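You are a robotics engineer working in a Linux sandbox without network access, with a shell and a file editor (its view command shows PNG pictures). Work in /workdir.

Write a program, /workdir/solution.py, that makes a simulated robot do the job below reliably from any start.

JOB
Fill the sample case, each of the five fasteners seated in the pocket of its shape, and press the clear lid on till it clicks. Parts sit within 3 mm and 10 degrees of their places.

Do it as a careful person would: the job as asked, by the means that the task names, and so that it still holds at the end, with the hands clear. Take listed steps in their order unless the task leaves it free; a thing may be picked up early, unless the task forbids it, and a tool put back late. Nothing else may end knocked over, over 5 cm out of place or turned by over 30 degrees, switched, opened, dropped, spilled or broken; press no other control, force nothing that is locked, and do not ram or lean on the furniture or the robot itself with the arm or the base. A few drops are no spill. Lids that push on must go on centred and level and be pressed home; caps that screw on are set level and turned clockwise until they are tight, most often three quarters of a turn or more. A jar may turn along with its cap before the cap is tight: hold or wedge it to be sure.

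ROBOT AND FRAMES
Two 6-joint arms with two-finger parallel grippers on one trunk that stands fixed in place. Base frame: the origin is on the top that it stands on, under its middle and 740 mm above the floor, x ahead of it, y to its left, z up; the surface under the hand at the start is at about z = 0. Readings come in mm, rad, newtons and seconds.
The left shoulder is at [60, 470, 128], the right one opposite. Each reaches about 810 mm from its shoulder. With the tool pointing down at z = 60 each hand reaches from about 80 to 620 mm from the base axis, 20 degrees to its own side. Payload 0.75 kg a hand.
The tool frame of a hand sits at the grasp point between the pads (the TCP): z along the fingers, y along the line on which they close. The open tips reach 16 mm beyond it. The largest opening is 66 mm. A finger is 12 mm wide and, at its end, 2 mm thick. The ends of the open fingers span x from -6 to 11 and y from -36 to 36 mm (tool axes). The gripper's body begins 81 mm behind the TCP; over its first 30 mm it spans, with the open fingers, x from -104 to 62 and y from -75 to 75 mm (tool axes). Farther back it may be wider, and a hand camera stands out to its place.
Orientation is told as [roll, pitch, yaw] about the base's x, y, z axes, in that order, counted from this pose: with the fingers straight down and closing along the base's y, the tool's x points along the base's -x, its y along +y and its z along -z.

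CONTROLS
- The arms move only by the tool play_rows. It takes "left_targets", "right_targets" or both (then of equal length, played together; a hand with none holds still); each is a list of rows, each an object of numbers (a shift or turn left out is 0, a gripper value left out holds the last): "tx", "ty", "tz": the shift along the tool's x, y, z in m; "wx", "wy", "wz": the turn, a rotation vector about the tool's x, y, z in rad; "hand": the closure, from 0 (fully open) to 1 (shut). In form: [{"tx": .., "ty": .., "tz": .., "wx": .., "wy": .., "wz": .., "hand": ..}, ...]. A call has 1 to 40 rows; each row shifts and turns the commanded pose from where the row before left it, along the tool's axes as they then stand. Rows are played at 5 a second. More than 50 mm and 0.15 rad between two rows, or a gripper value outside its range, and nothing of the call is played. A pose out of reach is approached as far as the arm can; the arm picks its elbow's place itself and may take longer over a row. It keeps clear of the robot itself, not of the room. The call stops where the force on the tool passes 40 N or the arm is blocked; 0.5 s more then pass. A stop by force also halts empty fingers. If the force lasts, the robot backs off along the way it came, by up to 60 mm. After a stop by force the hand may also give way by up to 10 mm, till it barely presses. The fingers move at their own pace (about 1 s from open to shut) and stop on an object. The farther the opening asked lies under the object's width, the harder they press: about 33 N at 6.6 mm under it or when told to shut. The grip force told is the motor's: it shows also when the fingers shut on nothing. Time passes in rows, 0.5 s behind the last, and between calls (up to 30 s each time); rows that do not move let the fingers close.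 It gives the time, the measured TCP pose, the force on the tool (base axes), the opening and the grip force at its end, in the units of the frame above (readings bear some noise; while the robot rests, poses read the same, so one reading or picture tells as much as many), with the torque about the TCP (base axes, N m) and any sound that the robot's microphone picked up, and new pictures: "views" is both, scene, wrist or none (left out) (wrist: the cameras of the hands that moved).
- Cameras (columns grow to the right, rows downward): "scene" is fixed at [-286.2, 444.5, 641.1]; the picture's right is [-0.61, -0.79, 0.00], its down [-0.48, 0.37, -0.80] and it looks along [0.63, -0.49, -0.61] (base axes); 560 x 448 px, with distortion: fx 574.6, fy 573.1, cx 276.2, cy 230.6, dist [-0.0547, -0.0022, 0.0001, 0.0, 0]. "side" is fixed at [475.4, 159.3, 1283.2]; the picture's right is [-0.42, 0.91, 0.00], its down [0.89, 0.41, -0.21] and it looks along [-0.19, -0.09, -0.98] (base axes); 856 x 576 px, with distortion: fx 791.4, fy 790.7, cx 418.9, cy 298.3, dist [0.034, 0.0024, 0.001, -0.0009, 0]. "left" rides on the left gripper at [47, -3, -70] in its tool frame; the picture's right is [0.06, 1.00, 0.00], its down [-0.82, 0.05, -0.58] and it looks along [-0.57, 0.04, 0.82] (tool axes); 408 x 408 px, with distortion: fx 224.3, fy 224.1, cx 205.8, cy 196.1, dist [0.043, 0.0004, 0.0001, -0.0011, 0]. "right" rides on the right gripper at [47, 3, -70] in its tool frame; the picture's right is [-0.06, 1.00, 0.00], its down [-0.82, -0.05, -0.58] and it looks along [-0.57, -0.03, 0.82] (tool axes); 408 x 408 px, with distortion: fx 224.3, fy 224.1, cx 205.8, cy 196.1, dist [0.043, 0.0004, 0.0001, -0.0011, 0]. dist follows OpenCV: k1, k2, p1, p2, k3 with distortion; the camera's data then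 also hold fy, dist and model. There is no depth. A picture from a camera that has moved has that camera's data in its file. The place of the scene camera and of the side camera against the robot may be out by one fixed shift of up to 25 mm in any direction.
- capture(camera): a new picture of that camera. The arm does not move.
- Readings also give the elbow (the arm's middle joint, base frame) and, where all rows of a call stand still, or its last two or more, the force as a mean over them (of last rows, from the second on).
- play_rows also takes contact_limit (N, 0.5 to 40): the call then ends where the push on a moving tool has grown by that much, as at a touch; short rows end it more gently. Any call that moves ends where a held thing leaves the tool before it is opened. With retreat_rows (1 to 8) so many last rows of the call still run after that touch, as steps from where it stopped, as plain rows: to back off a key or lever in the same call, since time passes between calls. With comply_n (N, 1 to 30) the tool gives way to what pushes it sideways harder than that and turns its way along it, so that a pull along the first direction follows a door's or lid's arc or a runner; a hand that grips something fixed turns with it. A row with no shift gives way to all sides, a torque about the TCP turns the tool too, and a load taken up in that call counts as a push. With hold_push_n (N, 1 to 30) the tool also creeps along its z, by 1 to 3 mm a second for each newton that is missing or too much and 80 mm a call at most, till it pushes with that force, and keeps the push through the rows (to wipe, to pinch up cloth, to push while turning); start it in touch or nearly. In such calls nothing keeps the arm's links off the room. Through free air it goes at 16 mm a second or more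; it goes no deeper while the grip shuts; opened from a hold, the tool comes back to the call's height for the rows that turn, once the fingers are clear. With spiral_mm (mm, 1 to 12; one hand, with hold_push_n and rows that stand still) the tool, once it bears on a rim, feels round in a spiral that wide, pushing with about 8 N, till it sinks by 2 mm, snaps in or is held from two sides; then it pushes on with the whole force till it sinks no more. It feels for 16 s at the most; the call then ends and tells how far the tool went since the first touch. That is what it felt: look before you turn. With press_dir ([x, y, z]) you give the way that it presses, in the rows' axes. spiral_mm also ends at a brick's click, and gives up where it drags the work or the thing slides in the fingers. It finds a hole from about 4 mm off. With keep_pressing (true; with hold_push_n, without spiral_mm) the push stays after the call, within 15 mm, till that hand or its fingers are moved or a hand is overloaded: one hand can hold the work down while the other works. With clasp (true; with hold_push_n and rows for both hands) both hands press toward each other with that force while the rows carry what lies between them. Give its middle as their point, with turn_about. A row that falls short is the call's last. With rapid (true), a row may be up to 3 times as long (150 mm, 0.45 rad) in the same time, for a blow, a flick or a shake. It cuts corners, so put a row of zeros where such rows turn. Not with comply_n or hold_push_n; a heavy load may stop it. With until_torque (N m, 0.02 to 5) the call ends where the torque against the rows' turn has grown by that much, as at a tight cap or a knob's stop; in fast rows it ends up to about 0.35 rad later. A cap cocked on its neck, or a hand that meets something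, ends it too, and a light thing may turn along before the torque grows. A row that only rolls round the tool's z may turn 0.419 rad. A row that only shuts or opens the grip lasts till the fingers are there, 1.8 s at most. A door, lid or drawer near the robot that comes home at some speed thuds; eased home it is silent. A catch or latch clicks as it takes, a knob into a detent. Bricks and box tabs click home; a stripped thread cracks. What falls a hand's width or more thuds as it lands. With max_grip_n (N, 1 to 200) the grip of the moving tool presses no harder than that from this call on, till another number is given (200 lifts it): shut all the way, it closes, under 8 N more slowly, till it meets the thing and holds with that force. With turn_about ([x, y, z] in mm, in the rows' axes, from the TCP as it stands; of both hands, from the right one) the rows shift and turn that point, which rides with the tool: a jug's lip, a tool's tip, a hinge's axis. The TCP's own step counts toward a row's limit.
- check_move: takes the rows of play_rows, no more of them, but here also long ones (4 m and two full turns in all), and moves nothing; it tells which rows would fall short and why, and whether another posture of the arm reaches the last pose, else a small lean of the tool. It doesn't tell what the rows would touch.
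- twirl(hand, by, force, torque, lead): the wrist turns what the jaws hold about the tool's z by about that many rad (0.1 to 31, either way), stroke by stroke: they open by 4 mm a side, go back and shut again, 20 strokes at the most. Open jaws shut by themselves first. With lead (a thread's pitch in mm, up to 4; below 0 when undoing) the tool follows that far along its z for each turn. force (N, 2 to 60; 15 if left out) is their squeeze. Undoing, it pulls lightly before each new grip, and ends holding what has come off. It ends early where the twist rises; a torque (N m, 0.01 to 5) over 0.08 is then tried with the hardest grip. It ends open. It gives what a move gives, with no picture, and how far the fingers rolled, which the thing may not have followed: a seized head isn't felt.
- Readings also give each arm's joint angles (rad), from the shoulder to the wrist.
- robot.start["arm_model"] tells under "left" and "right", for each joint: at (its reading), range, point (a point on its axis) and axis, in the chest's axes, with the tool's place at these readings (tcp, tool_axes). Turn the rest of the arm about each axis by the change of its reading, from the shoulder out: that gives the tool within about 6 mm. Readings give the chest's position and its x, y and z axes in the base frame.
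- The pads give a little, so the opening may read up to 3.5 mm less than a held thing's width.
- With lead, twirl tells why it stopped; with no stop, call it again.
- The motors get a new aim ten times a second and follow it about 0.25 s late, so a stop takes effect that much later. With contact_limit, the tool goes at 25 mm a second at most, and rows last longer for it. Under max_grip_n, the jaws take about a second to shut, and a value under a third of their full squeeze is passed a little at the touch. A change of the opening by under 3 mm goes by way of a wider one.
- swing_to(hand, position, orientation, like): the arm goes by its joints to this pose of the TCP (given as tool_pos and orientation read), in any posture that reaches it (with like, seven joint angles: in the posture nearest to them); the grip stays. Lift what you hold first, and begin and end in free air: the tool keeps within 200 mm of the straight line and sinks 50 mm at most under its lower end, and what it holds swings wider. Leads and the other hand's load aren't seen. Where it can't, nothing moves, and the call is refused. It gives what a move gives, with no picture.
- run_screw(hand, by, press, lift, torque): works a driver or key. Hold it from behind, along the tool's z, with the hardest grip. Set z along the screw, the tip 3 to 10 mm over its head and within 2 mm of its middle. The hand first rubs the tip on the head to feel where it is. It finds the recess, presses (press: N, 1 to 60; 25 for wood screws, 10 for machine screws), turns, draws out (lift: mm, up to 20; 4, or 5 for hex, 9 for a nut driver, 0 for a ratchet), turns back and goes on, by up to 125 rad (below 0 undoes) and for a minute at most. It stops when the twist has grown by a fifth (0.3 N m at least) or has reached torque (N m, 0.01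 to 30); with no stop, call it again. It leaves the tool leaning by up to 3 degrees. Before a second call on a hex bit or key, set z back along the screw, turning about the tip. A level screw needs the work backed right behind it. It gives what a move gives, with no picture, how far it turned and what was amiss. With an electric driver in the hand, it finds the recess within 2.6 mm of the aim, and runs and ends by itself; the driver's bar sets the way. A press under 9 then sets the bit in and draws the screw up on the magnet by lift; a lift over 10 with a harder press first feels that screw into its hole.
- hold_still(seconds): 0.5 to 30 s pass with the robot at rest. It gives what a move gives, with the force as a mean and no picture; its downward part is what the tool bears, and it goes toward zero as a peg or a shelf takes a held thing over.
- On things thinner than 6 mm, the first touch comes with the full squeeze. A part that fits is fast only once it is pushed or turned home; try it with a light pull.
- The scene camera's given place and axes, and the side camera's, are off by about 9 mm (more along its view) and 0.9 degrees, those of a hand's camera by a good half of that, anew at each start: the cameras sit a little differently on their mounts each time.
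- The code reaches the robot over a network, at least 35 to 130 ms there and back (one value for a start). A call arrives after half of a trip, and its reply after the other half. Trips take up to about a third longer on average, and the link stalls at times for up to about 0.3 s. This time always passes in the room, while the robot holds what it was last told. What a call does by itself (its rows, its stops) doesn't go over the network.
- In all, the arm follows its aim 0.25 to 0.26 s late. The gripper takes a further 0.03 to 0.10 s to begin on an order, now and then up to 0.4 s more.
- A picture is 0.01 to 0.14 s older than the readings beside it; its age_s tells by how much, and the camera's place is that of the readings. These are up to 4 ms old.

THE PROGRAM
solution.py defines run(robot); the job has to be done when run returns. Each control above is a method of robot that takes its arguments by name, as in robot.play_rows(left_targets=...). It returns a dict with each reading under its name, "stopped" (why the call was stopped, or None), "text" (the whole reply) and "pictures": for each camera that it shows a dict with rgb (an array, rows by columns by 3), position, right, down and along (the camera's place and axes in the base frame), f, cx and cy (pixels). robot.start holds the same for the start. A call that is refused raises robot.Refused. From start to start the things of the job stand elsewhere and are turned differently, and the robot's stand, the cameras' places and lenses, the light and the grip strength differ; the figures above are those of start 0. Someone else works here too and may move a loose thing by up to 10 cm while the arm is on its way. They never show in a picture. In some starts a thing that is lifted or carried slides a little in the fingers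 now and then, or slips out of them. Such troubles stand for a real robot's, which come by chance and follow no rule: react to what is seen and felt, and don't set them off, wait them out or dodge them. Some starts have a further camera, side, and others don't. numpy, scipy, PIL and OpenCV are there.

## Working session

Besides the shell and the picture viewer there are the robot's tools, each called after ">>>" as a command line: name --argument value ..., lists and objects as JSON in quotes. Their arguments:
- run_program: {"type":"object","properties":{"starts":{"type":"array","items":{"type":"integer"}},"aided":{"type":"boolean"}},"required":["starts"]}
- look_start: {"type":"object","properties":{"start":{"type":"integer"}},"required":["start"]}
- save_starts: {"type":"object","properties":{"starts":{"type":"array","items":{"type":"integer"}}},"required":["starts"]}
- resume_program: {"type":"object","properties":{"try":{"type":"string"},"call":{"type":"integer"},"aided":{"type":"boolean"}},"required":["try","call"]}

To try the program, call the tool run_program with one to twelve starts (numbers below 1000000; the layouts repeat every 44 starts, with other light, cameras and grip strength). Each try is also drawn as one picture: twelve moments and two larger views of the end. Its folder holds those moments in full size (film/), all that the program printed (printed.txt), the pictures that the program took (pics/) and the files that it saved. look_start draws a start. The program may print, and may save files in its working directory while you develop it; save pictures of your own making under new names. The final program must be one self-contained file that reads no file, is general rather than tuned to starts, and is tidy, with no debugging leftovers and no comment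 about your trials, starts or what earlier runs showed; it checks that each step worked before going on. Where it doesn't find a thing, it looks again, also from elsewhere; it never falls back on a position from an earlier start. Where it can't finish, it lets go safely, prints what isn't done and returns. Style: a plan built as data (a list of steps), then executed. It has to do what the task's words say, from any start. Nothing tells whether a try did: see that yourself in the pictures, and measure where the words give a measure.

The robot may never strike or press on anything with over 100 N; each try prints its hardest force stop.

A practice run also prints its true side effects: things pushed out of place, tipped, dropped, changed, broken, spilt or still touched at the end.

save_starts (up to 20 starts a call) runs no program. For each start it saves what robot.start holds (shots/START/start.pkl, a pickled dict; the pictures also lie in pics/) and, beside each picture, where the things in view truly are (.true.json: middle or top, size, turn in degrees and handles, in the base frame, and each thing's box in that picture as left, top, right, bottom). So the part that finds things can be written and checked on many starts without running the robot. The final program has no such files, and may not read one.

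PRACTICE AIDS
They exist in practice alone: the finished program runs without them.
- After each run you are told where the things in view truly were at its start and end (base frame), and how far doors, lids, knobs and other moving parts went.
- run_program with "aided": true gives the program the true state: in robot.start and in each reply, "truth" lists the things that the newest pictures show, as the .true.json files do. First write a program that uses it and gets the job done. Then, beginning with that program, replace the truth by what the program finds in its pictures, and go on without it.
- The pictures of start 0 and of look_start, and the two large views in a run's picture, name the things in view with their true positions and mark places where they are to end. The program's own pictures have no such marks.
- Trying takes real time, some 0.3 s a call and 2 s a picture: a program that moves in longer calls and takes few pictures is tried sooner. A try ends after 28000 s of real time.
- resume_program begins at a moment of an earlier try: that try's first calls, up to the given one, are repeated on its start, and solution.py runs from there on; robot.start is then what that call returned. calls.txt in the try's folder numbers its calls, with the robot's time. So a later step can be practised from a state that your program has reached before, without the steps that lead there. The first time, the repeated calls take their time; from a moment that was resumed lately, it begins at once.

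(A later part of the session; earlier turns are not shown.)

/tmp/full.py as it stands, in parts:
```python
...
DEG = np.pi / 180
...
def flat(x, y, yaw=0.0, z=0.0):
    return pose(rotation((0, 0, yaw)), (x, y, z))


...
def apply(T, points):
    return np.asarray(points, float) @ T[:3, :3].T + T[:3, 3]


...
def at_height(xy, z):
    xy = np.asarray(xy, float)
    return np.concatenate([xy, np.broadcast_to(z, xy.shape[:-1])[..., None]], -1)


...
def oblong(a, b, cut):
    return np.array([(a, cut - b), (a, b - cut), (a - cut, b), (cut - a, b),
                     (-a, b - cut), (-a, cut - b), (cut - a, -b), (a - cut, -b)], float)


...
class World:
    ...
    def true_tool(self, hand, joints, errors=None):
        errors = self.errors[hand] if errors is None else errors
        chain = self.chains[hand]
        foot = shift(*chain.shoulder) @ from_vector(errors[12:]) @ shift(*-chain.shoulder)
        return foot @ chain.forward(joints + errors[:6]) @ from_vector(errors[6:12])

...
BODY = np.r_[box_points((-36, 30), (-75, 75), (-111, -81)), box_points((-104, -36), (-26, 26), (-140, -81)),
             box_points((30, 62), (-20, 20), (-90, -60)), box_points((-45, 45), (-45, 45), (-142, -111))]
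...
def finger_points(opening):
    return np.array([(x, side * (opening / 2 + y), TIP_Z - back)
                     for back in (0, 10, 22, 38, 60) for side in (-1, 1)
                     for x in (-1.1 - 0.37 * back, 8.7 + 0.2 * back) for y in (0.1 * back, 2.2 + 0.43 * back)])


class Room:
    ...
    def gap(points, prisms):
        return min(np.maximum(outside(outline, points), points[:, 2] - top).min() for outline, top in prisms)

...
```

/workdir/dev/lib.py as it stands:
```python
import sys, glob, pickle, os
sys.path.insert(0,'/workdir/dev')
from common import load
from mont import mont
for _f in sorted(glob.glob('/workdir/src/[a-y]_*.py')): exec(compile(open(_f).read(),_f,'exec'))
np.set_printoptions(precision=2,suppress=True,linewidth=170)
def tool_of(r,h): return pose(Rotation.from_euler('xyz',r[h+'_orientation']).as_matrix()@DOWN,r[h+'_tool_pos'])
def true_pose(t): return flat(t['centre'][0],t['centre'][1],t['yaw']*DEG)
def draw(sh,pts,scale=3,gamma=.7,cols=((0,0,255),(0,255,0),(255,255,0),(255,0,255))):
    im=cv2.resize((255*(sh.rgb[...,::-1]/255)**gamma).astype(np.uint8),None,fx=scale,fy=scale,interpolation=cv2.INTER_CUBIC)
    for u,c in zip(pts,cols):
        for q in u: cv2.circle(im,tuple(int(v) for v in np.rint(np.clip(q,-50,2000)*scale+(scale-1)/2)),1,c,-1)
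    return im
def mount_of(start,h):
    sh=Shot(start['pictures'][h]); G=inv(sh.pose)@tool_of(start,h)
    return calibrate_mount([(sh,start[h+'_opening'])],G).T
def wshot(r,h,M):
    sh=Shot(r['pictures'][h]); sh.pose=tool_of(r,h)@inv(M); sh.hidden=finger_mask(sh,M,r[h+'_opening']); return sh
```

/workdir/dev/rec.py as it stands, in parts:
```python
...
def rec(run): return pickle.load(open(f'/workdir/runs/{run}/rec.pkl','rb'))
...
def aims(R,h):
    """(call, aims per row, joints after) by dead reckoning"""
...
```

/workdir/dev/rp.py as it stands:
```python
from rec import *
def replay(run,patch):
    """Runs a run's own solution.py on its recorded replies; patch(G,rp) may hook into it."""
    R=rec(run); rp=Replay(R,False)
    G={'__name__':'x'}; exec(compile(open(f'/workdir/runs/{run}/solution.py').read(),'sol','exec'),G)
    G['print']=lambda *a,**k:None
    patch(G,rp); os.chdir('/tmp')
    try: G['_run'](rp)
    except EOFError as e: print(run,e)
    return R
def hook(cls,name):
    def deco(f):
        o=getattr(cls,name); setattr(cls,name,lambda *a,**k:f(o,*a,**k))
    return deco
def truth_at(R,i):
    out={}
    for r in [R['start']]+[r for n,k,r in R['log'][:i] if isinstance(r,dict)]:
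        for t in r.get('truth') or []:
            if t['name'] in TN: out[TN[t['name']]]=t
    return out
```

>>> run_program --starts '[112,113,114,115,116,117,118,119,120,121,122,123]' --aided true

```text
start 112: the program ran to its end; ended at 698 s after 540 calls; force stops 0; side effects: none; picture: runs/047_start112/film.png
truly, at the start (base frame, mm): sample case middle [193.0, 166.0, 11.0], turned 96.0 degrees; two-hole stopper middle [422.0, -65.0, 7.0], turned -101.0 degrees; ball stopper middle [218.0, -80.0, 11.0], turned 82.0 degrees; wheel stopper middle [350.0, 238.0, 7.0], turned 64.0 degrees; strap buckle middle [298.0, -71.0, 7.0], turned 17.0 degrees; cube stopper middle [431.0, 223.0, 11.0], turned 92.0 degrees; case lid middle [436.0, 99.0, 25.0], turned -11.0 degrees; scrap tray middle [335.0, -230.0, 13.0], turned -90.0 degrees; stock carton middle [655.0, 200.0, 50.0], turned -93.0 degrees; dispenser foot middle [325.0, -430.0, 49.0], turned -90.0 degrees; stock carton middle [645.0, 470.0, 60.0], turned -88.0 degrees
truly, at the end (base frame, mm): sample case middle [193.0, 168.0, 11.0], turned 96.0 degrees; two-hole stopper middle [225.0, 108.0, 22.0], turned -83.0 degrees; ball stopper middle [217.0, 170.0, 26.0], turned -142.0 degrees; wheel stopper middle [212.0, 233.0, 22.0], turned 96.0 degrees; strap buckle middle [173.0, 104.0, 22.0], turned 96.0 degrees; cube stopper middle [160.0, 227.0, 26.0], turned 6.0 degrees; case lid middle [193.0, 168.0, 34.0], turned 96.0 degrees; dispenser foot middle [325.0, -430.0, 49.0], turned -90.0 degrees; leaflet middle [604.0, -430.0, 133.0], turned -90.0 degrees; spool middle [305.0, -600.0, 29.0], turned -90.0 degrees; scrap tray middle [335.0, -230.0, 13.0], turned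 -90.0 degrees; stock carton middle [645.0, 470.0, 60.0], turned -88.0 degrees; empty spool middle [415.0, -670.0, 29.0], turned -90.0 degrees; stock carton middle [655.0, 200.0, 50.0], turned -93.0 degrees
check the filling: not seated: ball
The case is filled and its lid has clicked home.

start 113: the program ran to its end; ended at 470 s after 387 calls; force stops 0; side effects: none; picture: runs/047_start113/film.png
truly, at the start (base frame, mm): sample case middle [57.0, 156.0, 11.0], turned -174.0 degrees; two-hole stopper middle [113.0, 22.0, 7.0], turned 54.0 degrees; ball stopper middle [265.0, 158.0, 11.0], turned 162.0 degrees; wheel stopper middle [197.0, 322.0, 7.0], turned 86.0 degrees; strap buckle middle [327.0, -36.0, 7.0], turned -150.0 degrees; cube stopper middle [262.0, 315.0, 11.0], turned 38.0 degrees; case lid middle [388.0, 176.0, 25.0], turned 76.0 degrees; leaflet middle [504.0, -430.0, 133.0], turned -90.0 degrees; dispenser foot middle [225.0, -430.0, 49.0], turned -90.0 degrees; empty spool middle [315.0, -670.0, 29.0], turned -90.0 degrees; stock carton middle [545.0, 470.0, 60.0], turned -88.0 degrees; scrap tray middle [235.0, -230.0, 13.0], turned -90.0 degrees; stock carton middle [555.0, 200.0, 50.0], turned -93.0 degrees
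truly, at the end (base frame, mm): sample case middle [57.0, 158.0, 11.0], turned -174.0 degrees; two-hole stopper middle [116.0, 191.0, 22.0], turned -174.0 degrees; ball stopper middle [54.0, 185.0, 26.0], turned -24.0 degrees; wheel stopper middle [-7.0, 177.0, 22.0], turned -173.0 degrees; strap buckle middle [122.0, 139.0, 22.0], turned -173.0 degrees; cube stopper middle [-1.0, 125.0, 26.0], turned 7.0 degrees; case lid middle [57.0, 158.0, 34.0], turned -174.0 degrees; leaflet middle [504.0, -430.0, 133.0], turned -90.0 degrees; stock carton middle [545.0, 470.0, 60.0], turned -88.0 degrees; dispenser foot middle [225.0, -430.0, 49.0], turned -90.0 degrees; spool middle [205.0, -600.0, 29.0], turned -90.0 degrees; scrap tray middle [235.0, -230.0, 13.0], turned -90.0 degrees; stock carton middle [555.0, 200.0, 50.0], turned -93.0 degrees; empty spool middle [315.0, -670.0, 29.0], turned -90.0 degrees
The case is filled and its lid has clicked home.

start 114: the program ran to its end; ended at 485 s after 392 calls; force stops 0; side effects: none; picture: runs/047_start114/film.png
truly, at the start (base frame, mm): sample case middle [264.0, 80.0, 11.0], turned -97.0 degrees; two-hole stopper middle [364.0, -65.0, 7.0], turned 121.0 degrees; ball stopper middle [145.0, 251.0, 11.0], turned 99.0 degrees; wheel stopper middle [306.0, 377.0, 7.0], turned 41.0 degrees; strap buckle middle [87.0, 59.0, 7.0], turned 50.0 degrees; cube stopper middle [235.0, 216.0, 11.0], turned 173.0 degrees; case lid middle [450.0, 172.0, 25.0], turned -92.0 degrees; leaflet middle [554.0, -480.0, 133.0], turned -90.0 degrees; dispenser foot middle [275.0, -480.0, 49.0], turned -90.0 degrees; spool middle [255.0, -650.0, 29.0], turned -90.0 degrees; scrap tray middle [285.0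, -280.0, 13.0], turned -90.0 degrees; empty spool middle [365.0, -720.0, 29.0], turned -90.0 degrees; stock carton middle [595.0, 420.0, 60.0], turned -88.0 degrees
truly, at the end (base frame, mm): sample case middle [265.0, 79.0, 11.0], turned -97.0 degrees; two-hole stopper middle [246.0, 143.0, 22.0], turned 84.0 degrees; ball stopper middle [239.0, 83.0, 26.0], turned 179.0 degrees; wheel stopper middle [231.0, 21.0, 22.0], turned -97.0 degrees; strap buckle middle [298.0, 138.0, 22.0], turned -98.0 degrees; cube stopper middle [282.0, 15.0, 26.0], turned -7.0 degrees; case lid middle [265.0, 79.0, 34.0], turned 83.0 degrees; leaflet middle [554.0, -480.0, 133.0], turned -90.0 degrees; dispenser foot middle [275.0, -480.0, 49.0], turned -90.0 degrees; scrap tray middle [285.0, -280.0, 13.0], turned -90.0 degrees; stock carton middle [595.0, 420.0, 60.0], turned -88.0 degrees; spool middle [255.0, -650.0, 29.0], turned -90.0 degrees; empty spool middle [365.0, -720.0, 29.0], turned -90.0 degrees; stock carton middle [605.0, 150.0, 50.0], turned -93.0 degrees
The case is filled and its lid has clicked home.

start 115: the program ran to its end; ended at 572 s after 447 calls; force stops 0; side effects: none; picture: runs/047_start115/film.png
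truly, at the start (base frame, mm): sample case middle [198.0, 147.0, 11.0], turned 85.0 degrees; two-hole stopper middle [256.0, 316.0, 7.0], turned 102.0 degrees; ball stopper middle [98.0, -34.0, 11.0], turned 68.0 degrees; wheel stopper middle [366.0, 256.0, 7.0], turned 64.0 degrees; strap buckle middle [305.0, -75.0, 7.0], turned -28.0 degrees; cube stopper middle [449.0, 325.0, 11.0], turned 138.0 degrees; case lid middle [435.0, 109.0, 25.0], turned 37.0 degrees; scrap tray middle [335.0, -280.0, 13.0], turned -90.0 degrees; stock carton middle [655.0, 150.0, 50.0], turned -93.0 degrees; stock carton middle [645.0, 420.0, 60.0], turned -88.0 degrees; dispenser foot middle [325.0, -480.0, 49.0], turned -90.0 degrees
truly, at the end (base frame, mm): sample case middle [200.0, 146.0, 11.0], turned 84.0 degrees; two-hole stopper middle [220.0, 82.0, 22.0], turned -96.0 degrees; ball stopper middle [225.0, 145.0, 26.0], turned -47.0 degrees; wheel stopper middle [232.0, 206.0, 22.0], turned 85.0 degrees; strap buckle middle [168.0, 87.0, 22.0], turned -95.0 degrees; cube stopper middle [180.0, 211.0, 26.0], turned -6.0 degrees; case lid middle [200.0, 146.0, 34.0], turned 84.0 degrees; dispenser foot middle [325.0, -480.0, 49.0], turned -90.0 degrees; scrap tray middle [335.0, -280.0, 13.0], turned -90.0 degrees; leaflet middle [604.0, -480.0, 133.0], turned -90.0 degrees; spool middle [305.0, -650.0, 29.0], turned -90.0 degrees; stock carton middle [645.0, 420.0, 60.0], turned -88.0 degrees; empty spool middle [415.0, -720.0, 29.0], turned -90.0 degrees; stock carton middle [655.0, 150.0, 50.0], turned -93.0 degrees
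press the lid on: stopped in row 8 (left hand): the held thing left the tool; the commanded pose is now the measured one
The case is filled and its lid has clicked home.

start 116: the program ran to its end; ended at 502 s after 421 calls; force stops 0; side effects: none; picture: runs/047_start116/film.png
truly, at the start (base frame, mm): sample case middle [321.0, 113.0, 11.0], turned -89.0 degrees; two-hole stopper middle [270.0, -30.0, 7.0], turned -1.0 degrees; ball stopper middle [427.0, 96.0, 11.0], turned -176.0 degrees; wheel stopper middle [461.0, -19.0, 7.0], turned 1.0 degrees; strap buckle middle [181.0, 146.0, 7.0], turned -126.0 degrees; cube stopper middle [288.0, 425.0, 11.0], turned -17.0 degrees; case lid middle [496.0, 256.0, 25.0], turned -90.0 degrees; scrap tray middle [335.0, -280.0, 13.0], turned -90.0 degrees; stock carton middle [655.0, 150.0, 50.0], turned -93.0 degrees
truly, at the end (base frame, mm): sample case middle [320.0, 115.0, 11.0], turned -88.0 degrees; two-hole stopper middle [292.0, 176.0, 22.0], turned 92.0 degrees; ball stopper middle [293.0, 115.0, 26.0], turned 134.0 degrees; wheel stopper middle [296.0, 52.0, 22.0], turned -88.0 degrees; strap buckle middle [344.0, 178.0, 22.0], turned 91.0 degrees; cube stopper middle [348.0, 54.0, 26.0], turned 2.0 degrees; case lid middle [320.0, 115.0, 34.0], turned 92.0 degrees; dispenser foot middle [325.0, -480.0, 49.0], turned -90.0 degrees; scrap tray middle [335.0, -280.0, 13.0], turned -90.0 degrees; leaflet middle [604.0, -480.0, 133.0], turned -90.0 degrees; spool middle [305.0, -650.0, 29.0], turned -90.0 degrees; stock carton middle [645.0, 420.0, 60.0], turned -88.0 degrees; empty spool middle [415.0, -720.0, 29.0], turned -90.0 degrees; stock carton middle [655.0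, 150.0, 50.0], turned -93.0 degrees
The case is filled and its lid has clicked home.

start 117: the program ran to its end; ended at 498 s after 434 calls; force stops 0; side effects: none; picture: runs/047_start117/film.png
truly, at the start (base frame, mm): sample case middle [305.0, 130.0, 11.0], turned -90.0 degrees; two-hole stopper middle [203.0, 55.0, 7.0], turned -164.0 degrees; ball stopper middle [247.0, -34.0, 11.0], turned -49.0 degrees; wheel stopper middle [104.0, 213.0, 7.0], turned 141.0 degrees; strap buckle middle [312.0, -71.0, 7.0], turned 79.0 degrees; cube stopper middle [307.0, 372.0, 11.0], turned 7.0 degrees; case lid middle [459.0, 223.0, 25.0], turned 95.0 degrees; scrap tray middle [335.0, -280.0, 13.0], turned -90.0 degrees; stock carton middle [655.0, 150.0, 50.0], turned -93.0 degrees
truly, at the end (base frame, mm): sample case middle [305.0, 131.0, 11.0], turned -90.0 degrees; two-hole stopper middle [278.0, 193.0, 22.0], turned 90.0 degrees; ball stopper middle [278.0, 132.0, 26.0], turned -84.0 degrees; wheel stopper middle [279.0, 69.0, 22.0], turned -90.0 degrees; strap buckle middle [330.0, 193.0, 22.0], turned -90.0 degrees; cube stopper middle [330.0, 69.0, 26.0], turned 89.0 degrees; case lid middle [305.0, 131.0, 34.0], turned -90.0 degrees; dispenser foot middle [325.0, -480.0, 49.0], turned -90.0 degrees; scrap tray middle [335.0, -280.0, 13.0], turned -90.0 degrees; leaflet middle [604.0, -480.0, 133.0], turned -90.0 degrees; spool middle [305.0, -650.0, 29.0], turned -90.0 degrees; stock carton middle [645.0, 420.0, 60.0], turned -88.0 degrees; empty spool middle [415.0, -720.0, 29.0], turned -90.0 degrees; stock carton middle [655.0, 150.0, 50.0], turned -93.0 degrees
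press the lid on: the lid isn't where it was
The case is filled and its lid has clicked home.

start 118: the program ran to its end; ended at 800 s after 599 calls; force stops 0; side effects: none; picture: runs/047_start118/film.png
truly, at the start (base frame, mm): sample case middle [178.0, -50.0, 11.0], turned 54.0 degrees; two-hole stopper middle [173.0, 115.0, 7.0], turned -65.0 degrees; ball stopper middle [291.0, 311.0, 11.0], turned -33.0 degrees; wheel stopper middle [480.0, 228.0, 7.0], turned -53.0 degrees; strap buckle middle [274.0, 179.0, 7.0], turned 141.0 degrees; cube stopper middle [254.0, 270.0, 11.0], turned 98.0 degrees; case lid middle [353.0, 445.0, 25.0], turned -18.0 degrees; scrap tray middle [335.0, -280.0, 13.0], turned -90.0 degrees; stock carton middle [645.0, 420.0, 60.0], turned -88.0 degrees; stock carton middle [655.0, 150.0, 50.0], turned -93.0 degrees
truly, at the end (base frame, mm): sample case middle [178.0, -52.0, 11.0], turned 54.0 degrees; two-hole stopper middle [163.0, -117.0, 22.0], turned 55.0 degrees; ball stopper middle [200.0, -66.0, 26.0], turned 45.0 degrees; wheel stopper middle [236.0, -16.0, 22.0], turned 54.0 degrees; strap buckle middle [121.0, -86.0, 22.0], turned -125.0 degrees; cube stopper middle [194.0, 13.0, 26.0], turned 143.0 degrees; case lid middle [178.0, -52.0, 34.0], turned 54.0 degrees; dispenser foot middle [325.0, -480.0, 49.0], turned -90.0 degrees; scrap tray middle [335.0, -280.0, 13.0], turned -90.0 degrees; leaflet middle [604.0, -480.0, 133.0], turned -90.0 degrees; spool middle [305.0, -650.0, 29.0], turned -90.0 degrees; stock carton middle [650.0, 424.0, 60.0], turned -86.0 degrees; empty spool middle [415.0, -720.0, 29.0], turned -90.0 degrees; stock carton middle [655.0, 150.0, 50.0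], turned -93.0 degrees
seat the cube: the cube isn't where it was
press the lid on: stopped in row 12 (left hand): the held thing left the tool; the commanded pose is now the measured one
press the lid on: stopped in row 18 (left hand): the held thing left the tool; the commanded pose is now the measured one
The case is filled and its lid has clicked home.

start 119: the program ran to its end; ended at 460 s after 393 calls; force stops 0; side effects: none; picture: runs/047_start119/film.png
truly, at the start (base frame, mm): sample case middle [267.0, 379.0, 11.0], turned 45.0 degrees; two-hole stopper middle [183.0, -1.0, 7.0], turned 88.0 degrees; ball stopper middle [107.0, 333.0, 11.0], turned 0.0 degrees; wheel stopper middle [179.0, 58.0, 7.0], turned -114.0 degrees; strap buckle middle [257.0, -63.0, 7.0], turned 80.0 degrees; cube stopper middle [484.0, 212.0, 11.0], turned 80.0 degrees; case lid middle [394.0, 120.0, 25.0], turned 92.0 degrees; leaflet middle [554.0, -430.0, 133.0], turned -90.0 degrees; dispenser foot middle [275.0, -430.0, 49.0], turned -90.0 degrees; spool middle [255.0, -600.0, 29.0], turned -90.0 degrees; empty spool middle [365.0, -670.0, 29.0], turned -90.0 degrees; stock carton middle [595.0, 470.0, 60.0], turned -88.0 degrees; scrap tray middle [285.0, -230.0, 13.0], turned -90.0 degrees; stock carton middle [605.0, 200.0, 50.0], turned -93.0 degrees
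truly, at the end (base frame, mm): sample case middle [267.0, 378.0, 11.0], turned 46.0 degrees; two-hole stopper middle [242.0, 316.0, 22.0], turned 46.0 degrees; ball stopper middle [284.0, 360.0, 26.0], turned 148.0 degrees; wheel stopper middle [328.0, 404.0, 22.0], turned 45.0 degrees; strap buckle middle [205.0, 352.0, 22.0], turned 46.0 degrees; cube stopper middle [291.0, 441.0, 26.0], turned -45.0 degrees; case lid middle [267.0, 378.0, 34.0], turned 46.0 degrees; leaflet middle [554.0, -430.0, 133.0], turned -90.0 degrees; dispenser foot middle [275.0, -430.0, 49.0], turned -90.0 degrees; stock carton middle [595.0, 470.0, 60.0], turned -88.0 degrees; spool middle [255.0, -600.0, 29.0], turned -90.0 degrees; scrap tray middle [285.0, -230.0, 13.0], turned -90.0 degrees; empty spool middle [365.0, -670.0, 29.0], turned -90.0 degrees; stock carton middle [605.0, 200.0, 50.0], turned -93.0 degrees
The case is filled and its lid has clicked home.

start 120: the program ran to its end; ended at 484 s after 404 calls; force stops 0; side effects: none; picture: runs/047_start120/film.png
truly, at the start (base frame, mm): sample case middle [257.0, 125.0, 11.0], turned -35.0 degrees; two-hole stopper middle [263.0, -73.0, 7.0], turned 68.0 degrees; ball stopper middle [379.0, -134.0, 11.0], turned 127.0 degrees; wheel stopper middle [317.0, 295.0, 7.0], turned 136.0 degrees; strap buckle middle [489.0, -44.0, 7.0], turned 112.0 degrees; cube stopper middle [189.0, 293.0, 11.0], turned -126.0 degrees; case lid middle [472.0, 177.0, 25.0], turned -87.0 degrees; scrap tray middle [335.0, -280.0, 13.0], turned -90.0 degrees; stock carton middle [655.0, 150.0, 50.0], turned -93.0 degrees; stock carton middle [645.0, 420.0, 60.0], turned -88.0 degrees
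truly, at the end (base frame, mm): sample case middle [256.0, 126.0, 11.0], turned -35.0 degrees; two-hole stopper middle [190.0, 141.0, 22.0], turned -35.0 degrees; ball stopper middle [242.0, 105.0, 26.0], turned -144.0 degrees; wheel stopper middle [292.0, 70.0, 22.0], turned -35.0 degrees; strap buckle middle [220.0, 184.0, 22.0], turned -35.0 degrees; cube stopper middle [321.0, 112.0, 26.0], turned 145.0 degrees; case lid middle [256.0, 126.0, 34.0], turned 145.0 degrees; dispenser foot middle [325.0, -480.0, 49.0], turned -90.0 degrees; scrap tray middle [335.0, -280.0, 13.0], turned -90.0 degrees; leaflet middle [604.0, -480.0, 133.0], turned -90.0 degrees; spool middle [305.0, -650.0, 29.0], turned -90.0 degrees; stock carton middle [645.0, 420.0, 60.0], turned -88.0 degrees; empty spool middle [415.0, -720.0, 29.0], turned -90.0 degrees; stock carton middle [655.0, 150.0, 50.0], turned -93.0 degrees
The case is filled and its lid has clicked home.

start 121: the program ran to its end; ended at 503 s after 421 calls; force stops 0; side effects: none; picture: runs/047_start121/film.png
truly, at the start (base frame, mm): sample case middle [293.0, 132.0, 11.0], turned -87.0 degrees; two-hole stopper middle [126.0, 66.0, 7.0], turned -129.0 degrees; ball stopper middle [148.0, 246.0, 11.0], turned 69.0 degrees; wheel stopper middle [206.0, 315.0, 7.0], turned 176.0 degrees; strap buckle middle [477.0, 31.0, 7.0], turned 153.0 degrees; cube stopper middle [398.0, 69.0, 11.0], turned -163.0 degrees; case lid middle [450.0, 364.0, 25.0], turned 119.0 degrees; scrap tray middle [335.0, -280.0, 13.0], turned -90.0 degrees; stock carton middle [645.0, 420.0, 60.0], turned -88.0 degrees; stock carton middle [655.0, 150.0, 50.0], turned -93.0 degrees
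truly, at the end (base frame, mm): sample case middle [293.0, 133.0, 11.0], turned -86.0 degrees; two-hole stopper middle [263.0, 193.0, 22.0], turned 94.0 degrees; ball stopper middle [269.0, 130.0, 26.0], turned -91.0 degrees; wheel stopper middle [272.0, 70.0, 22.0], turned -86.0 degrees; strap buckle middle [315.0, 197.0, 22.0], turned -86.0 degrees; cube stopper middle [323.0, 73.0, 26.0], turned 94.0 degrees; case lid middle [293.0, 133.0, 34.0], turned -86.0 degrees; dispenser foot middle [325.0, -480.0, 49.0], turned -90.0 degrees; scrap tray middle [335.0, -280.0, 13.0], turned -90.0 degrees; leaflet middle [604.0, -480.0, 133.0], turned -90.0 degrees; spool middle [305.0, -650.0, 29.0], turned -90.0 degrees; stock carton middle [645.0, 420.0, 60.0], turned -88.0 degrees; empty spool middle [415.0, -720.0, 29.0], turned -90.0 degrees; stock carton middle [655.0, 150.0, 50.0], turned -93.0 degrees
seat the wheel: the wheel isn't where it was
The case is filled and its lid has clicked home.

start 122: the program ran to its end; ended at 517 s after 414 calls; force stops 0; side effects: none; picture: runs/047_start122/film.png
truly, at the start (base frame, mm): sample case middle [260.0, 203.0, 11.0], turned -150.0 degrees; two-hole stopper middle [244.0, -117.0, 7.0], turned -21.0 degrees; ball stopper middle [435.0, 237.0, 11.0], turned -106.0 degrees; wheel stopper middle [453.0, 322.0, 7.0], turned -124.0 degrees; strap buckle middle [344.0, 50.0, 7.0], turned 95.0 degrees; cube stopper middle [247.0, 352.0, 11.0], turned 119.0 degrees; case lid middle [453.0, 62.0, 25.0], turned 89.0 degrees; scrap tray middle [335.0, -280.0, 13.0], turned -90.0 degrees; stock carton middle [645.0, 420.0, 60.0], turned -88.0 degrees; stock carton middle [655.0, 150.0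, 50.0], turned -93.0 degrees
truly, at the end (base frame, mm): sample case middle [260.0, 203.0, 11.0], turned -150.0 degrees; two-hole stopper middle [301.0, 256.0, 22.0], turned -150.0 degrees; ball stopper middle [247.0, 226.0, 26.0], turned 104.0 degrees; wheel stopper middle [194.0, 194.0, 22.0], turned -150.0 degrees; strap buckle middle [327.0, 211.0, 22.0], turned -150.0 degrees; cube stopper middle [220.0, 150.0, 26.0], turned 120.0 degrees; case lid middle [260.0, 203.0, 34.0], turned -150.0 degrees; dispenser foot middle [325.0, -480.0, 49.0], turned -90.0 degrees; scrap tray middle [335.0, -280.0, 13.0], turned -90.0 degrees; leaflet middle [604.0, -480.0, 133.0], turned -90.0 degrees; spool middle [305.0, -650.0, 29.0], turned -90.0 degrees; stock carton middle [645.0, 420.0, 60.0], turned -88.0 degrees; empty spool middle [415.0, -720.0, 29.0], turned -90.0 degrees; stock carton middle [655.0, 150.0, 50.0], turned -93.0 degrees
seat the two-hole: the two-hole isn't where it was
The case is filled and its lid has clicked home.

start 123: the program ran to its end; ended at 510 s after 424 calls; force stops 0; side effects: none; picture: runs/047_start123/film.png
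truly, at the start (base frame, mm): sample case middle [422.0, 159.0, 11.0], turned 2.0 degrees; two-hole stopper middle [442.0, -12.0, 7.0], turned 1.0 degrees; ball stopper middle [248.0, 39.0, 11.0], turned -84.0 degrees; wheel stopper middle [341.0, 291.0, 7.0], turned 45.0 degrees; strap buckle middle [383.0, -124.0, 7.0], turned -135.0 degrees; cube stopper middle [219.0, -16.0, 11.0], turned -132.0 degrees; case lid middle [219.0, 248.0, 25.0], turned -89.0 degrees; scrap tray middle [335.0, -280.0, 13.0], turned -90.0 degrees; stock carton middle [655.0, 150.0, 50.0], turned -93.0 degrees; stock carton middle [645.0, 420.0, 60.0], turned -88.0 degrees
truly, at the end (base frame, mm): sample case middle [418.0, 164.0, 11.0], turned 1.0 degrees; two-hole stopper middle [357.0, 136.0, 22.0], turned 1.0 degrees; ball stopper middle [418.0, 138.0, 26.0], turned 99.0 degrees; wheel stopper middle [481.0, 140.0, 22.0], turned 1.0 degrees; strap buckle middle [356.0, 188.0, 22.0], turned -179.0 degrees; cube stopper middle [479.0, 192.0, 26.0], turned -88.0 degrees; case lid middle [418.0, 164.0, 34.0], turned 1.0 degrees; dispenser foot middle [325.0, -480.0, 49.0], turned -90.0 degrees; scrap tray middle [335.0, -280.0, 13.0], turned -90.0 degrees; leaflet middle [604.0, -480.0, 133.0], turned -90.0 degrees; spool middle [305.0, -650.0, 29.0], turned -90.0 degrees; stock carton middle [645.0, 420.0, 60.0], turned -88.0 degrees; empty spool middle [415.0, -720.0, 29.0], turned -90.0 degrees; stock carton middle [655.0, 150.0, 50.0], turned -93.0 degrees
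The case is filled and its lid has clicked home.
```

```bash
cd /workdir; for r in 042_start105 047_start115 047_start118; do echo "== $r"; grep -E 'lid|!' runs/$r/exp.txt | tail -n +2 | grep -v 'find lid' | cut -c1-200 | head -14; done; cd dev; cat > t87.py <<'E'
from rec import *
import sys
np.set_printoptions(precision=0,suppress=True,linewidth=160)
for run in sys.argv[1:]:
    R=rec(run); last={}
    for i,(n,kw,r) in enumerate(R['log']):
        if not isinstance(r,dict): continue
        for t in r.get('truth') or []:
            k=t['name']+str(t['size'][0]); v=np.r_[t['centre'],t['yaw'],t['tilt']]
            if 'carton' in k and k in last and np.abs(v-last[k]).max()>1: print(run,i+1,k,last[k],'->',v)
            last[k]=v
        if r.get('stopped') and 'left the tool' in r['stopped']:
            print(run,i+1,'rows',len(kw['left_targets']),r['stopped'][:20],r['left_tool_pos'],r['left_orientation'],r['left_opening'],r['left_finger_force'],r.get('heard'))
            p=[x for nn,kk,x in R['log'][:i] if isinstance(x,dict) and 'left_tool_pos' in x][-1]; print('   from',p['left_tool_pos'],p['left_orientation'],p['left_opening'],p['left_finger_force'])
            for nn,kk,x in R['log'][i:]:
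                t=[t for t in (x.get('truth') or []) if t['name']=='case lid'] if isinstance(x,dict) else []
                if t: print('   then',t[0]['centre'],t[0]['yaw'],t[0]['tilt']); break
E
python3 t87.py 042_start105 047_start115 047_start118 | cut -c1-200
```

```text
== 042_start105
70     sight  slid [ 0.01 -0.07  0.33  0.27 -0.13  0.05] F0 tips 5.6 buck 0.95/204 case 0.72/121
125     sight  slid [ 0.06  0.03  0.22 -0.08 -0.12 -0.25] F-0 tips 6.8 whee 0.98/134 case 0.86/96
186     sight  slid [ 0.10 -0.08 -0.15 -0.21 -0.23  0.10] F0 tips 6.2 two- 1.00/117 case 0.94/207
253     sight  slid [-0.36 -0.03 -0.24 -0.10 -0.28  0.17] F0 tips 7.7 cube 1.00/83 case 0.97/89
308     sight  slid [-0.07  0.01  0.18 -0.18  0.01 -0.01] F-0 tips 6.2 ball 1.00/57 case 0.93/112
350   pick lid left (442,52,0,112°) lean 20 r 566 t=437
362     opening 13.3 tips 35.8 skew 0 w 14 lid 0.89/341 lid 0.89/272 lid 0.87/189
364   ! ['stopped in row 8 (left hand): the held thing left the tool; the commanded pose is now the measured one'] [369.64 95.35 119.05] [-3.70  4.90  0.10]
364 >> press the lid on: stopped in row 8 (left hand): the held thing left the tool; the commanded pose is now the measured one
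388   pick lid left (436,55,-0,110°) lean 20 r 561 t=486
400     opening 13.3 tips 37.0 skew 0 w 14 lid 0.86/321 lid 0.93/288 lid 0.87/187
403     sight  slid [-0.29 -0.65  0.01 -0.75  0.59  0.07] F-3 tips 36.9 lid 0.72/154 lid 0.71/153 case 0.96/117
405     sight [ 2.51 -0.42 31.64 -0.41  0.14  0.30] [ 1.48 -0.14 26.24  0.16  1.83  0.27] F1 tips 41.5 lid 0.39/84 lid 0.68/142 case 0.94/98
414     sight [ 1.65 -1.73 16.99 -0.63 -0.90 -0.26] [ 1.68 -1.46 16.90 -0.49 -0.93 -0.21] F1 tips 41.5 lid 0.71/150 lid 0.70/149 case 0.92/56
== 047_start115
80     sight  slid [-0.75 -0.00 -1.06 -0.10 -1.19  0.25] F-1 tips 7.0 buck 1.00/178 case 0.91/117
139     sight  slid [ 0.00  0.08  0.06  0.03 -0.15  0.10] F-1 tips 5.7 whee 1.00/129 case 0.95/115
193     sight  slid [-0.01 -0.19  0.13 -0.11 -0.02  0.17] F-2 tips 7.1 two- 1.00/95 case 0.96/73
249     sight  slid [ 0.13 -0.05  0.12  0.06 -0.06 -0.04] F0 tips 7.3 cube 1.00/75 case 0.96/108
305     sight  slid [ 0.43  0.18 -0.21  0.17  0.30 -0.01] F-1 tips 6.3 ball 0.84/46 case 0.97/89
358   pick lid left (432,110,-0,38°) lean 0 r 518 t=464
368     opening 13.3 tips 38.2 skew 0 w 14 lid 0.83/274 lid 0.79/231 lid 0.72/138
370   ! ['stopped in row 8 (left hand): the held thing left the tool; the commanded pose is now the measured one'] [331.00 101.34 133.03] [-3.30  7.90 -1.00]
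370 >> press the lid on: stopped in row 8 (left hand): the held thing left the tool; the commanded pose is now the measured one
397   pick lid left (429,114,-0,42°) lean 0 r 513 t=519
407     opening 13.3 tips 38.8 skew 0 w 14 lid 0.87/285 lid 0.83/239 lid 0.80/159
410     sight  slid [-0.16  0.15  0.31  0.29  0.28  0.27] F-2 tips 38.5 lid 0.78/154 lid 0.77/152 case 0.98/65
412     sight [-1.80  0.29 33.17  0.10  0.08 -0.02] [-1.75  0.06 32.72  0.08  0.00  0.08] F2 tips 38.3 lid 0.75/149 lid 0.77/153 case 0.96/71
418     sight [ 0.61  0.52 16.29  0.06 -0.01  0.12] [ 0.84  0.52 16.29 -0.03 -0.08 -0.03] F1 tips 38.1 lid 0.80/158 lid 0.79/157 case 0.90/27
== 047_start118
69     sight  slid [ 0.26 -0.47 -4.24 -1.50  0.04  0.17] F0 tips 10.4 buck 0.79/125 buck 1.00/160 case 0.92/131
161     sight  slid [ 0.06  0.09  0.08 -0.09 -0.05  0.02] F0 tips 6.6 whee 1.00/115 case 0.88/141
224     sight  slid [ 0.03 -0.11  0.06  0.01  0.20 -0.04] F-2 tips 5.0 two- 1.00/70 case 0.92/132
290     sight  slid [ 0.08  0.02 -0.01 -0.03 -0.13  0.03] F-0 tips 5.6 cube 0.97/66 case 0.96/85
343     sight  slid [ 0.14  0.03 -0.09  0.05  0.03  0.01] F-0 tips 6.0 ball 1.00/54 case 0.94/99
408   pick lid left (352,443,0,162°) lean 10 r 294 t=526
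420     opening 13.2 tips 37.4 skew 0 w 14 lid 0.85/280 lid 0.89/253 lid 0.76/149
422   ! ['stopped in row 12 (left hand): the held thing left the tool; the commanded pose is now the measured one'] [389.20 238.98 128.02] [ 7.40 -6.00 -0.50]
422 >> press the lid on: stopped in row 12 (left hand): the held thing left the tool; the commanded pose is now the measured one
450   pick lid left (380,342,-0,170°) lean 10 r 344 t=589
461     opening 13.2 tips 38.1 skew 0 w 14 lid 0.93/309 lid 0.86/246 lid 0.72/138
463   ! ['stopped in row 18 (left hand): the held thing left the tool; the commanded pose is now the measured one'] [229.28 -8.10 127.23] [ 6.00 -10.80  0.80]
463 >> press the lid on: stopped in row 18 (left hand): the held thing left the tool; the commanded pose is now the measured one
478   pick lid left (242,6,16,-132° TILT 9) lean 20 r 499 t=624
042_start105 364 rows 15 stopped in row 8 (le [367.7, 97.7, 120.4] [0.026, 0.269, 1.447] 0.0 18.8 None
   from [439.1, 62.7, 52.2] [0.059, 0.346, 2.021] 13.3 23.5
   then [434.0, 54.0, 25.0] 111.0 0
047_start115 370 rows 11 stopped in row 8 (le [332.7, 98.3, 134.1] [0.005, 0.014, -2.136] 0.0 23.6 None
   from [431.4, 106.4, 54.6] [0.014, 0.009, -2.505] 13.3 30.1
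   then [432.0, 113.0, 25.0] 42.0 0
047_start118 118 stock carton220.0 [645. 420.  60. -88.   0.] -> [648. 422.  60. -87.   0.]
047_start118 422 rows 20 stopped in row 12 (l [392.2, 241.6, 127.4] [0.082, 0.01, 0.208] 0.0 25.8 None
   from [360.6, 445.4, 53.5] [0.068, 0.189, -0.349] 13.2 33.8
   then [380.0, 344.0, 25.0] -10.0 0
047_start118 463 rows 18 stopped in row 18 (l [231.5, -8.9, 126.5] [-0.042, 0.061, 0.824] 0.0 25.5 None
   from [387.0, 345.2, 53.0] [0.063, 0.162, -0.197] 13.2 33.1
   then [247.0, 9.0, 40.0] 49.0 8
```

View /workdir/runs/047_start118/film.png

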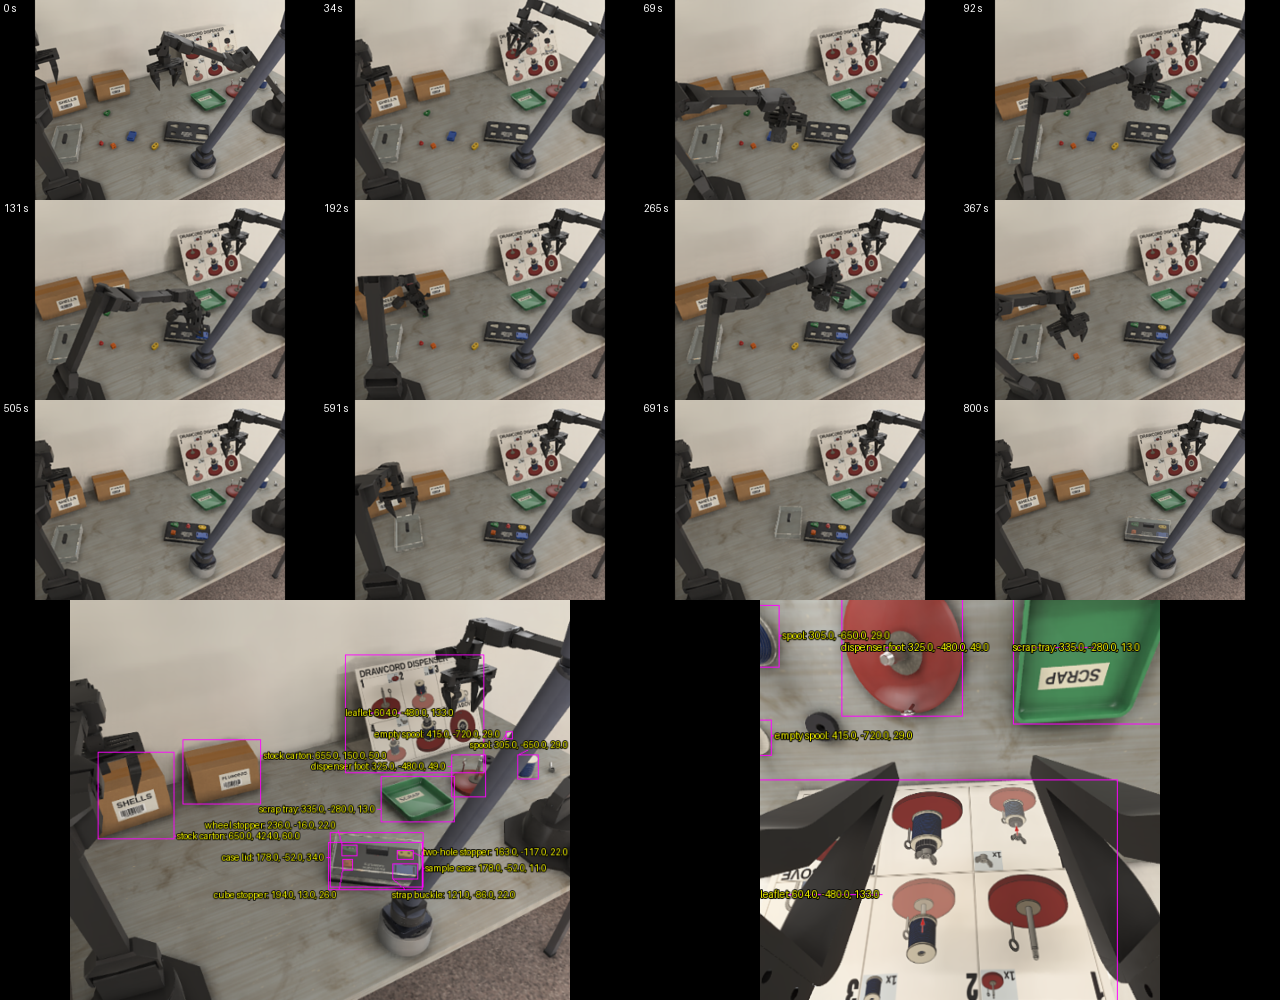

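```bash
cd /workdir; grep -H '>>.*left the tool' runs/0[2-4]*/exp.txt | cut -c6-90; ls -d runs/03[4-9]_* runs/042_* runs/047_* | wc -l; sed -n '/pick buckle/,/pick two-hole/p' runs/047_start118/exp.txt | grep -v sight | cut -c1-160 | head -20; cd dev; cat > t88.py <<'E'
from rp import *
def patch(G,rp):
    np.set_printoptions(precision=0,suppress=True,linewidth=160)
    box=lambda c,s,y:(apply(flat(*c,y*DEG),at_height(oblong(s[0]/2,s[1]/2,.1),0.))[:,:2],s[2])
    T=[t for t in truth_at.__globals__['rec']('047_start118')['start']['truth'] if 'carton' in t['name'] and t['size'][0]>200][0]; P=[box(T['centre'][:2],T['size'],T['yaw'])]; print(T['size'])
    @hook(G['Arm'],'send')
    def _(o,arm,aims,*a,**k):
        g=[(G['Room'].gap(apply(arm.world.true_tool(arm.hand,q),np.r_[BODY,finger_points(66)]),P),i) for i,q in enumerate(aims)]
        d,i=min(g)
        if d<25: print(rp.i+1,'gap %.0f'%d,i,len(aims),arm.world.true_tool(arm.hand,aims[i])[:3,3],arm.load,cur[0].room.furniture[0][0].min(0) if cur[0].room.furniture else None)
        if rp.i>260: raise EOFError
        return o(arm,aims,*a,**k)
    cur=[None]
    @hook(G['Bench'],'survey')
    def _(o,J): cur[0]=J; return o(J)
replay('047_start118',patch)
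E
timeout 300 python3 t88.py 2>&1 | tail -14 | cut -c1-200
```

```text
026_start11/exp.txt:144 >> seat the buckle: stopped in row 21 (left hand): the held t
029_start11/exp.txt:395 >> press the lid on: stopped in row 8 (left hand): the held t
029_start11/exp.txt:423 >> press the lid on: stopped in row 9 (left hand): the held t
029_start11/exp.txt:526 >> press the lid on: stopped in row 8 (left hand): the held t
029_start11/exp.txt:588 >> press the lid on: stopped in row 8 (left hand): the held t
032_start11/exp.txt:396 >> press the lid on: stopped in row 8 (left hand): the held t
035_start41/exp.txt:292 >> seat the ball: stopped in row 1 (right hand): the held thi
036_start32/exp.txt:314 >> trouble stopped in row 9 (left hand): the held thing left 
042_start105/exp.txt:364 >> press the lid on: stopped in row 8 (left hand): the held 
043_start2/exp.txt:166 >> seat the ball: stopped in row 5 (right hand): the held thin
043_start6/exp.txt:223 >> seat the ball: stopped in row 6 (left hand): the held thing
046_start33/exp.txt:280 >> seat the ball: stopped in row 2 (left hand): the held thin
047_start115/exp.txt:370 >> press the lid on: stopped in row 8 (left hand): the held 
047_start118/exp.txt:422 >> press the lid on: stopped in row 12 (left hand): the held
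047_start118/exp.txt:463 >> press the lid on: stopped in row 18 (left hand): the held
55
55   pick buckle left (271,175,0,141°) lean 20 r 363 t=97
66     opening 30.8 tips 6.6 skew 0 w 32 buck 1.00/117 buck 0.99/164 buck 0.99/160
108     seat buckle True 1.00/135 [ 0.04 -0.17  0.48]
111   find wheel (478,222,0,-55°) (478,223,0,-54°) calls 3 whee 1.00/99 whee 1.00/99
112   pick wheel left (478,223,0,-54°) lean 10 r 486 t=158
124     opening 32.8 tips 3.4 skew 0 w 33 whee 1.00/104 whee 1.00/145 whee 0.99/104
143   set down wheel (475,235,0,0°)
146   find wheel (475,235,0,0°) (472,236,0,1°) calls 3 whee 1.00/96 whee 1.00/96
147   pick wheel left (472,236,0,1°) lean 10 r 474 t=204
157     opening 32.8 tips 6.7 skew 0 w 33 whee 0.86/89 whee 0.99/145 whee 0.99/115
195     seat wheel True 1.00/82 [-0.06  0.17 -0.29]
198   find two-hole (169,110,-0,115°) (169,110,-0,115°) calls 3 two- 1.00/86 two- 1.00/86
201   find case (173,-54,-0,54°) (173,-54,-0,54°) calls 3 case 0.94/236 case 0.63/158 case 0.94/235
209   pick two-hole right (173,112,-0,115°) lean 20 r 593 t=283
[220.0, 140.0, 120.0]
115 gap 13 3 4 [480. 223.  35.] None [560. 290.]
116 gap 13 0 1 [480. 223.  35.] None [560. 290.]
117 gap 8 1 2 [482. 229.  26.] None [560. 290.]
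118 gap 8 3 4 [482. 229.  20.] None [560. 290.]
119 gap 8 1 2 [482. 229.  17.] None [560. 290.]
120 gap 8 0 1 [482. 229.  17.] None [560. 290.]
121 gap 2 0 1 [486. 230.  28.] None [560. 290.]
122 gap 2 0 2 [486. 230.  28.] None [560. 290.]
123 gap 2 0 1 [486. 230.  28.] None [560. 290.]
124 gap 2 0 1 [486. 230.  28.] wheel [560. 290.]
126 gap 17 0 9 [480. 222.  64.] wheel [560. 290.]
047_start118 
```

```bash
cd /workdir; awk 'length>124 {print FILENAME":"FNR": "$0}' src/*.py | sed 's/^src\///' ; echo; grep -h -E '^\s*#' src/*.py | grep -v -- '-----' | cut -c1-170
```

```text
a_geom.py:132:     half = np.array([(a, narrow - nick), (a - nick, narrow + nick * slope), (cut - a, wide - cut * slope), (-a, wide - cut)])
d_case.py:33:         yield edge_set(xy, along, BAND_TOP, inward, wall_shows & (outside(outline, sighted(eye, xy, BAND_TOP, EDGE_TOP)) < -0.3))
d_case.py:34:         yield edge_set(xy, along, EDGE_TOP, inward, ~wall_shows & (outside(outline, sighted(eye, xy, EDGE_TOP, BAND_TOP)) < -0.3))
d_case.py:57:         seen = shot.shows(pixels + reach * normals, 2) & shot.shows(pixels - reach * normals, 2) & (sample(covered, pixels) == 0)
e_parts.py:90:         offset, ok = find_steps(-rough, pixels, normals, reach, 0.009) if reach > 4 else find_steps(-colour, pixels, normals, reach, 0.014)
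f_lid.py:29:         lines = [(at_height(xy, z), *image_normals(shot, T, at_height(xy, z), at_height(along, 0.0), out)) for z in RIM_LEVELS]
h_world.py:33:         """Sets a thing down at a pose, with so much doubt (mm, degrees); unless it stands, its height and tilt are in doubt too."""
j_room.py:56:         if margins.min() < spare or joints[4] < 2.5 * spare or stretch > 604 - 60 * spare or outward > ELBOW_ROOM + 6 - 50 * spare:
j_room.py:58:         return (max(stretch - 510, 0) / 45) ** 2 + (max(0.4 - margins.min(), 0) / 0.3) ** 2 + (max(0.8 - joints[4], 0) / 0.4) ** 2
k_spot.py:32:     """Slides and turns a resting part till it fills a blob; gives poses, with the outlines' misfit as a share of its size."""
k_spot.py:47:     """Poses at which a resting part would fill a blob, on the table or on a shelf (outline, height), each with its misfit."""
k_spot.py:75:         return distinct([(0.15 * (1 - score), T) for T, score in found if score > 0.2 and outside(WORKPLACE, T[:2, 3]) < 0], 2 * np.pi)
k_spot.py:98:     """The cells at a level that some picture shows behind a patch of a colour and size, and those that some picture shows bare."""
l_bench.py:118:             return fit_case(shot, guess, cov, start, [part for part in POCKETS if part not in self.seated], covered, filling)
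l_bench.py:164:         if standing != stands(last) or twist_between(guess, fit.T) > 12 * DEG or off @ np.linalg.solve(cov + fit.cov, off) > 30:
l_bench.py:173:         """Takes note of loose things near this one that have been moved; the large ones get a look of their own if need be."""
l_bench.py:217:         """Looks at a thing's last place, from a second side if need be; gives the arm that saw it and its picture, or None."""
m_grips.py:3: # The hand's turn against a thing in degrees, the width between the pads, how much worse that grip is, and where its middle is.
m_grips.py:14: TIP_LEVELS = {"case": POCKET_FLOOR + 2.0, "lid": LID_TOP + 3.0, "buckle": 6.2, "wheel": 6.7, "two-hole": 6.7, "cube": 7.5, "ball": 6.1}
m_grips.py:22:     """A way for an arm to hold a thing: the tool's pose in the thing's frame. A skew hold only serves to move it to a better place."""
m_grips.py:28:         self.cost = grip.worse + (lean / (20 * DEG)) ** 2 + (arm.hand == "right") + 30 * abs(skew) + (name == "ball" and lean < 0)
m_grips.py:46:     holds = [Hold(name, *way) for way in product(arms, GRIPS[name], (0, 180), LEANS, [0.0] if name in ("ball", "case") else SKEWS)]
m_grips.py:54:     holds = [Hold(name, arm, GRIPS[name][0], angle, lean, 0.0) for arm, angle, lean in product(arms, range(0, 360, 10), LEANS)]
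m_grips.py:99:             return ranked([(hold.cost + self.cost(hold, at), hold) for hold in toppled_holds(self.name, self.bench.arms, at)])
m_grips.py:111:                 cost = self.cost(hold, at @ rest) if self.room.gap(apply(at, HULLS[self.name]), self.prisms) > 15 else np.inf
m_grips.py:113:                     costed.append((cost + min((other.cost + self.onward[other] + self.cost(other, at) for other in finishing),
n_job.py:82:         """Refits where the load sits in the hand, allowing for a slip once it is off the table; False if it doesn't show."""
n_job.py:154:             height = lowest(arm.tool @ arm.load_pose, HULLS[arm.load]) if arm.load else lowest(arm.tool, finger_points(arm.opening))
n_job.py:184:         """Brings a thing above its place, by way of the table where it has to be taken anew; gives the arm and the place."""
n_job.py:189:             place = next((place for place in homes if self.reaches(arm, self.over(arm, place, 0.0), arm.hold.opening)), None)
n_job.py:241:         for _, hold in ranked([(hold.cost + self.room.cost(hold.arm, case @ hold.tool, hold.opening, prisms), hold) for hold in holds]):
n_job.py:276:         if not (self.track("case", arm, shot) and self.see_seat(name, arm, shot) or self.see_seat(name, *self.find("case"))):
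o_run.py:36:     print("Not done: " + "; ".join(step.title for step in undone) if undone else "The case is filled and its lid has clicked home.")

# The outline of a finger: where each edge starts (y from the pad), its way, its outer side and its length.
# The convex pieces of each load that hide or blur what lies behind them.
# The gripper behind its fingers: the rail, the stalk behind it, the camera and the wrist.
# The scrap tray, and from its middle the dispenser beside it and the foot and ridge of the leaflet behind it.
# What each thing may come to lie on, within which outline, and how high.
# The angles from the fingers' direction at which a hand's camera looks down on a thing, or aslant at it.
# The hand's turn against a thing in degrees, the width between the pads, how much worse that grip is, and where its middle is.
# Steps of one stage may be taken in any order. A step waits for the results that it needs.
```

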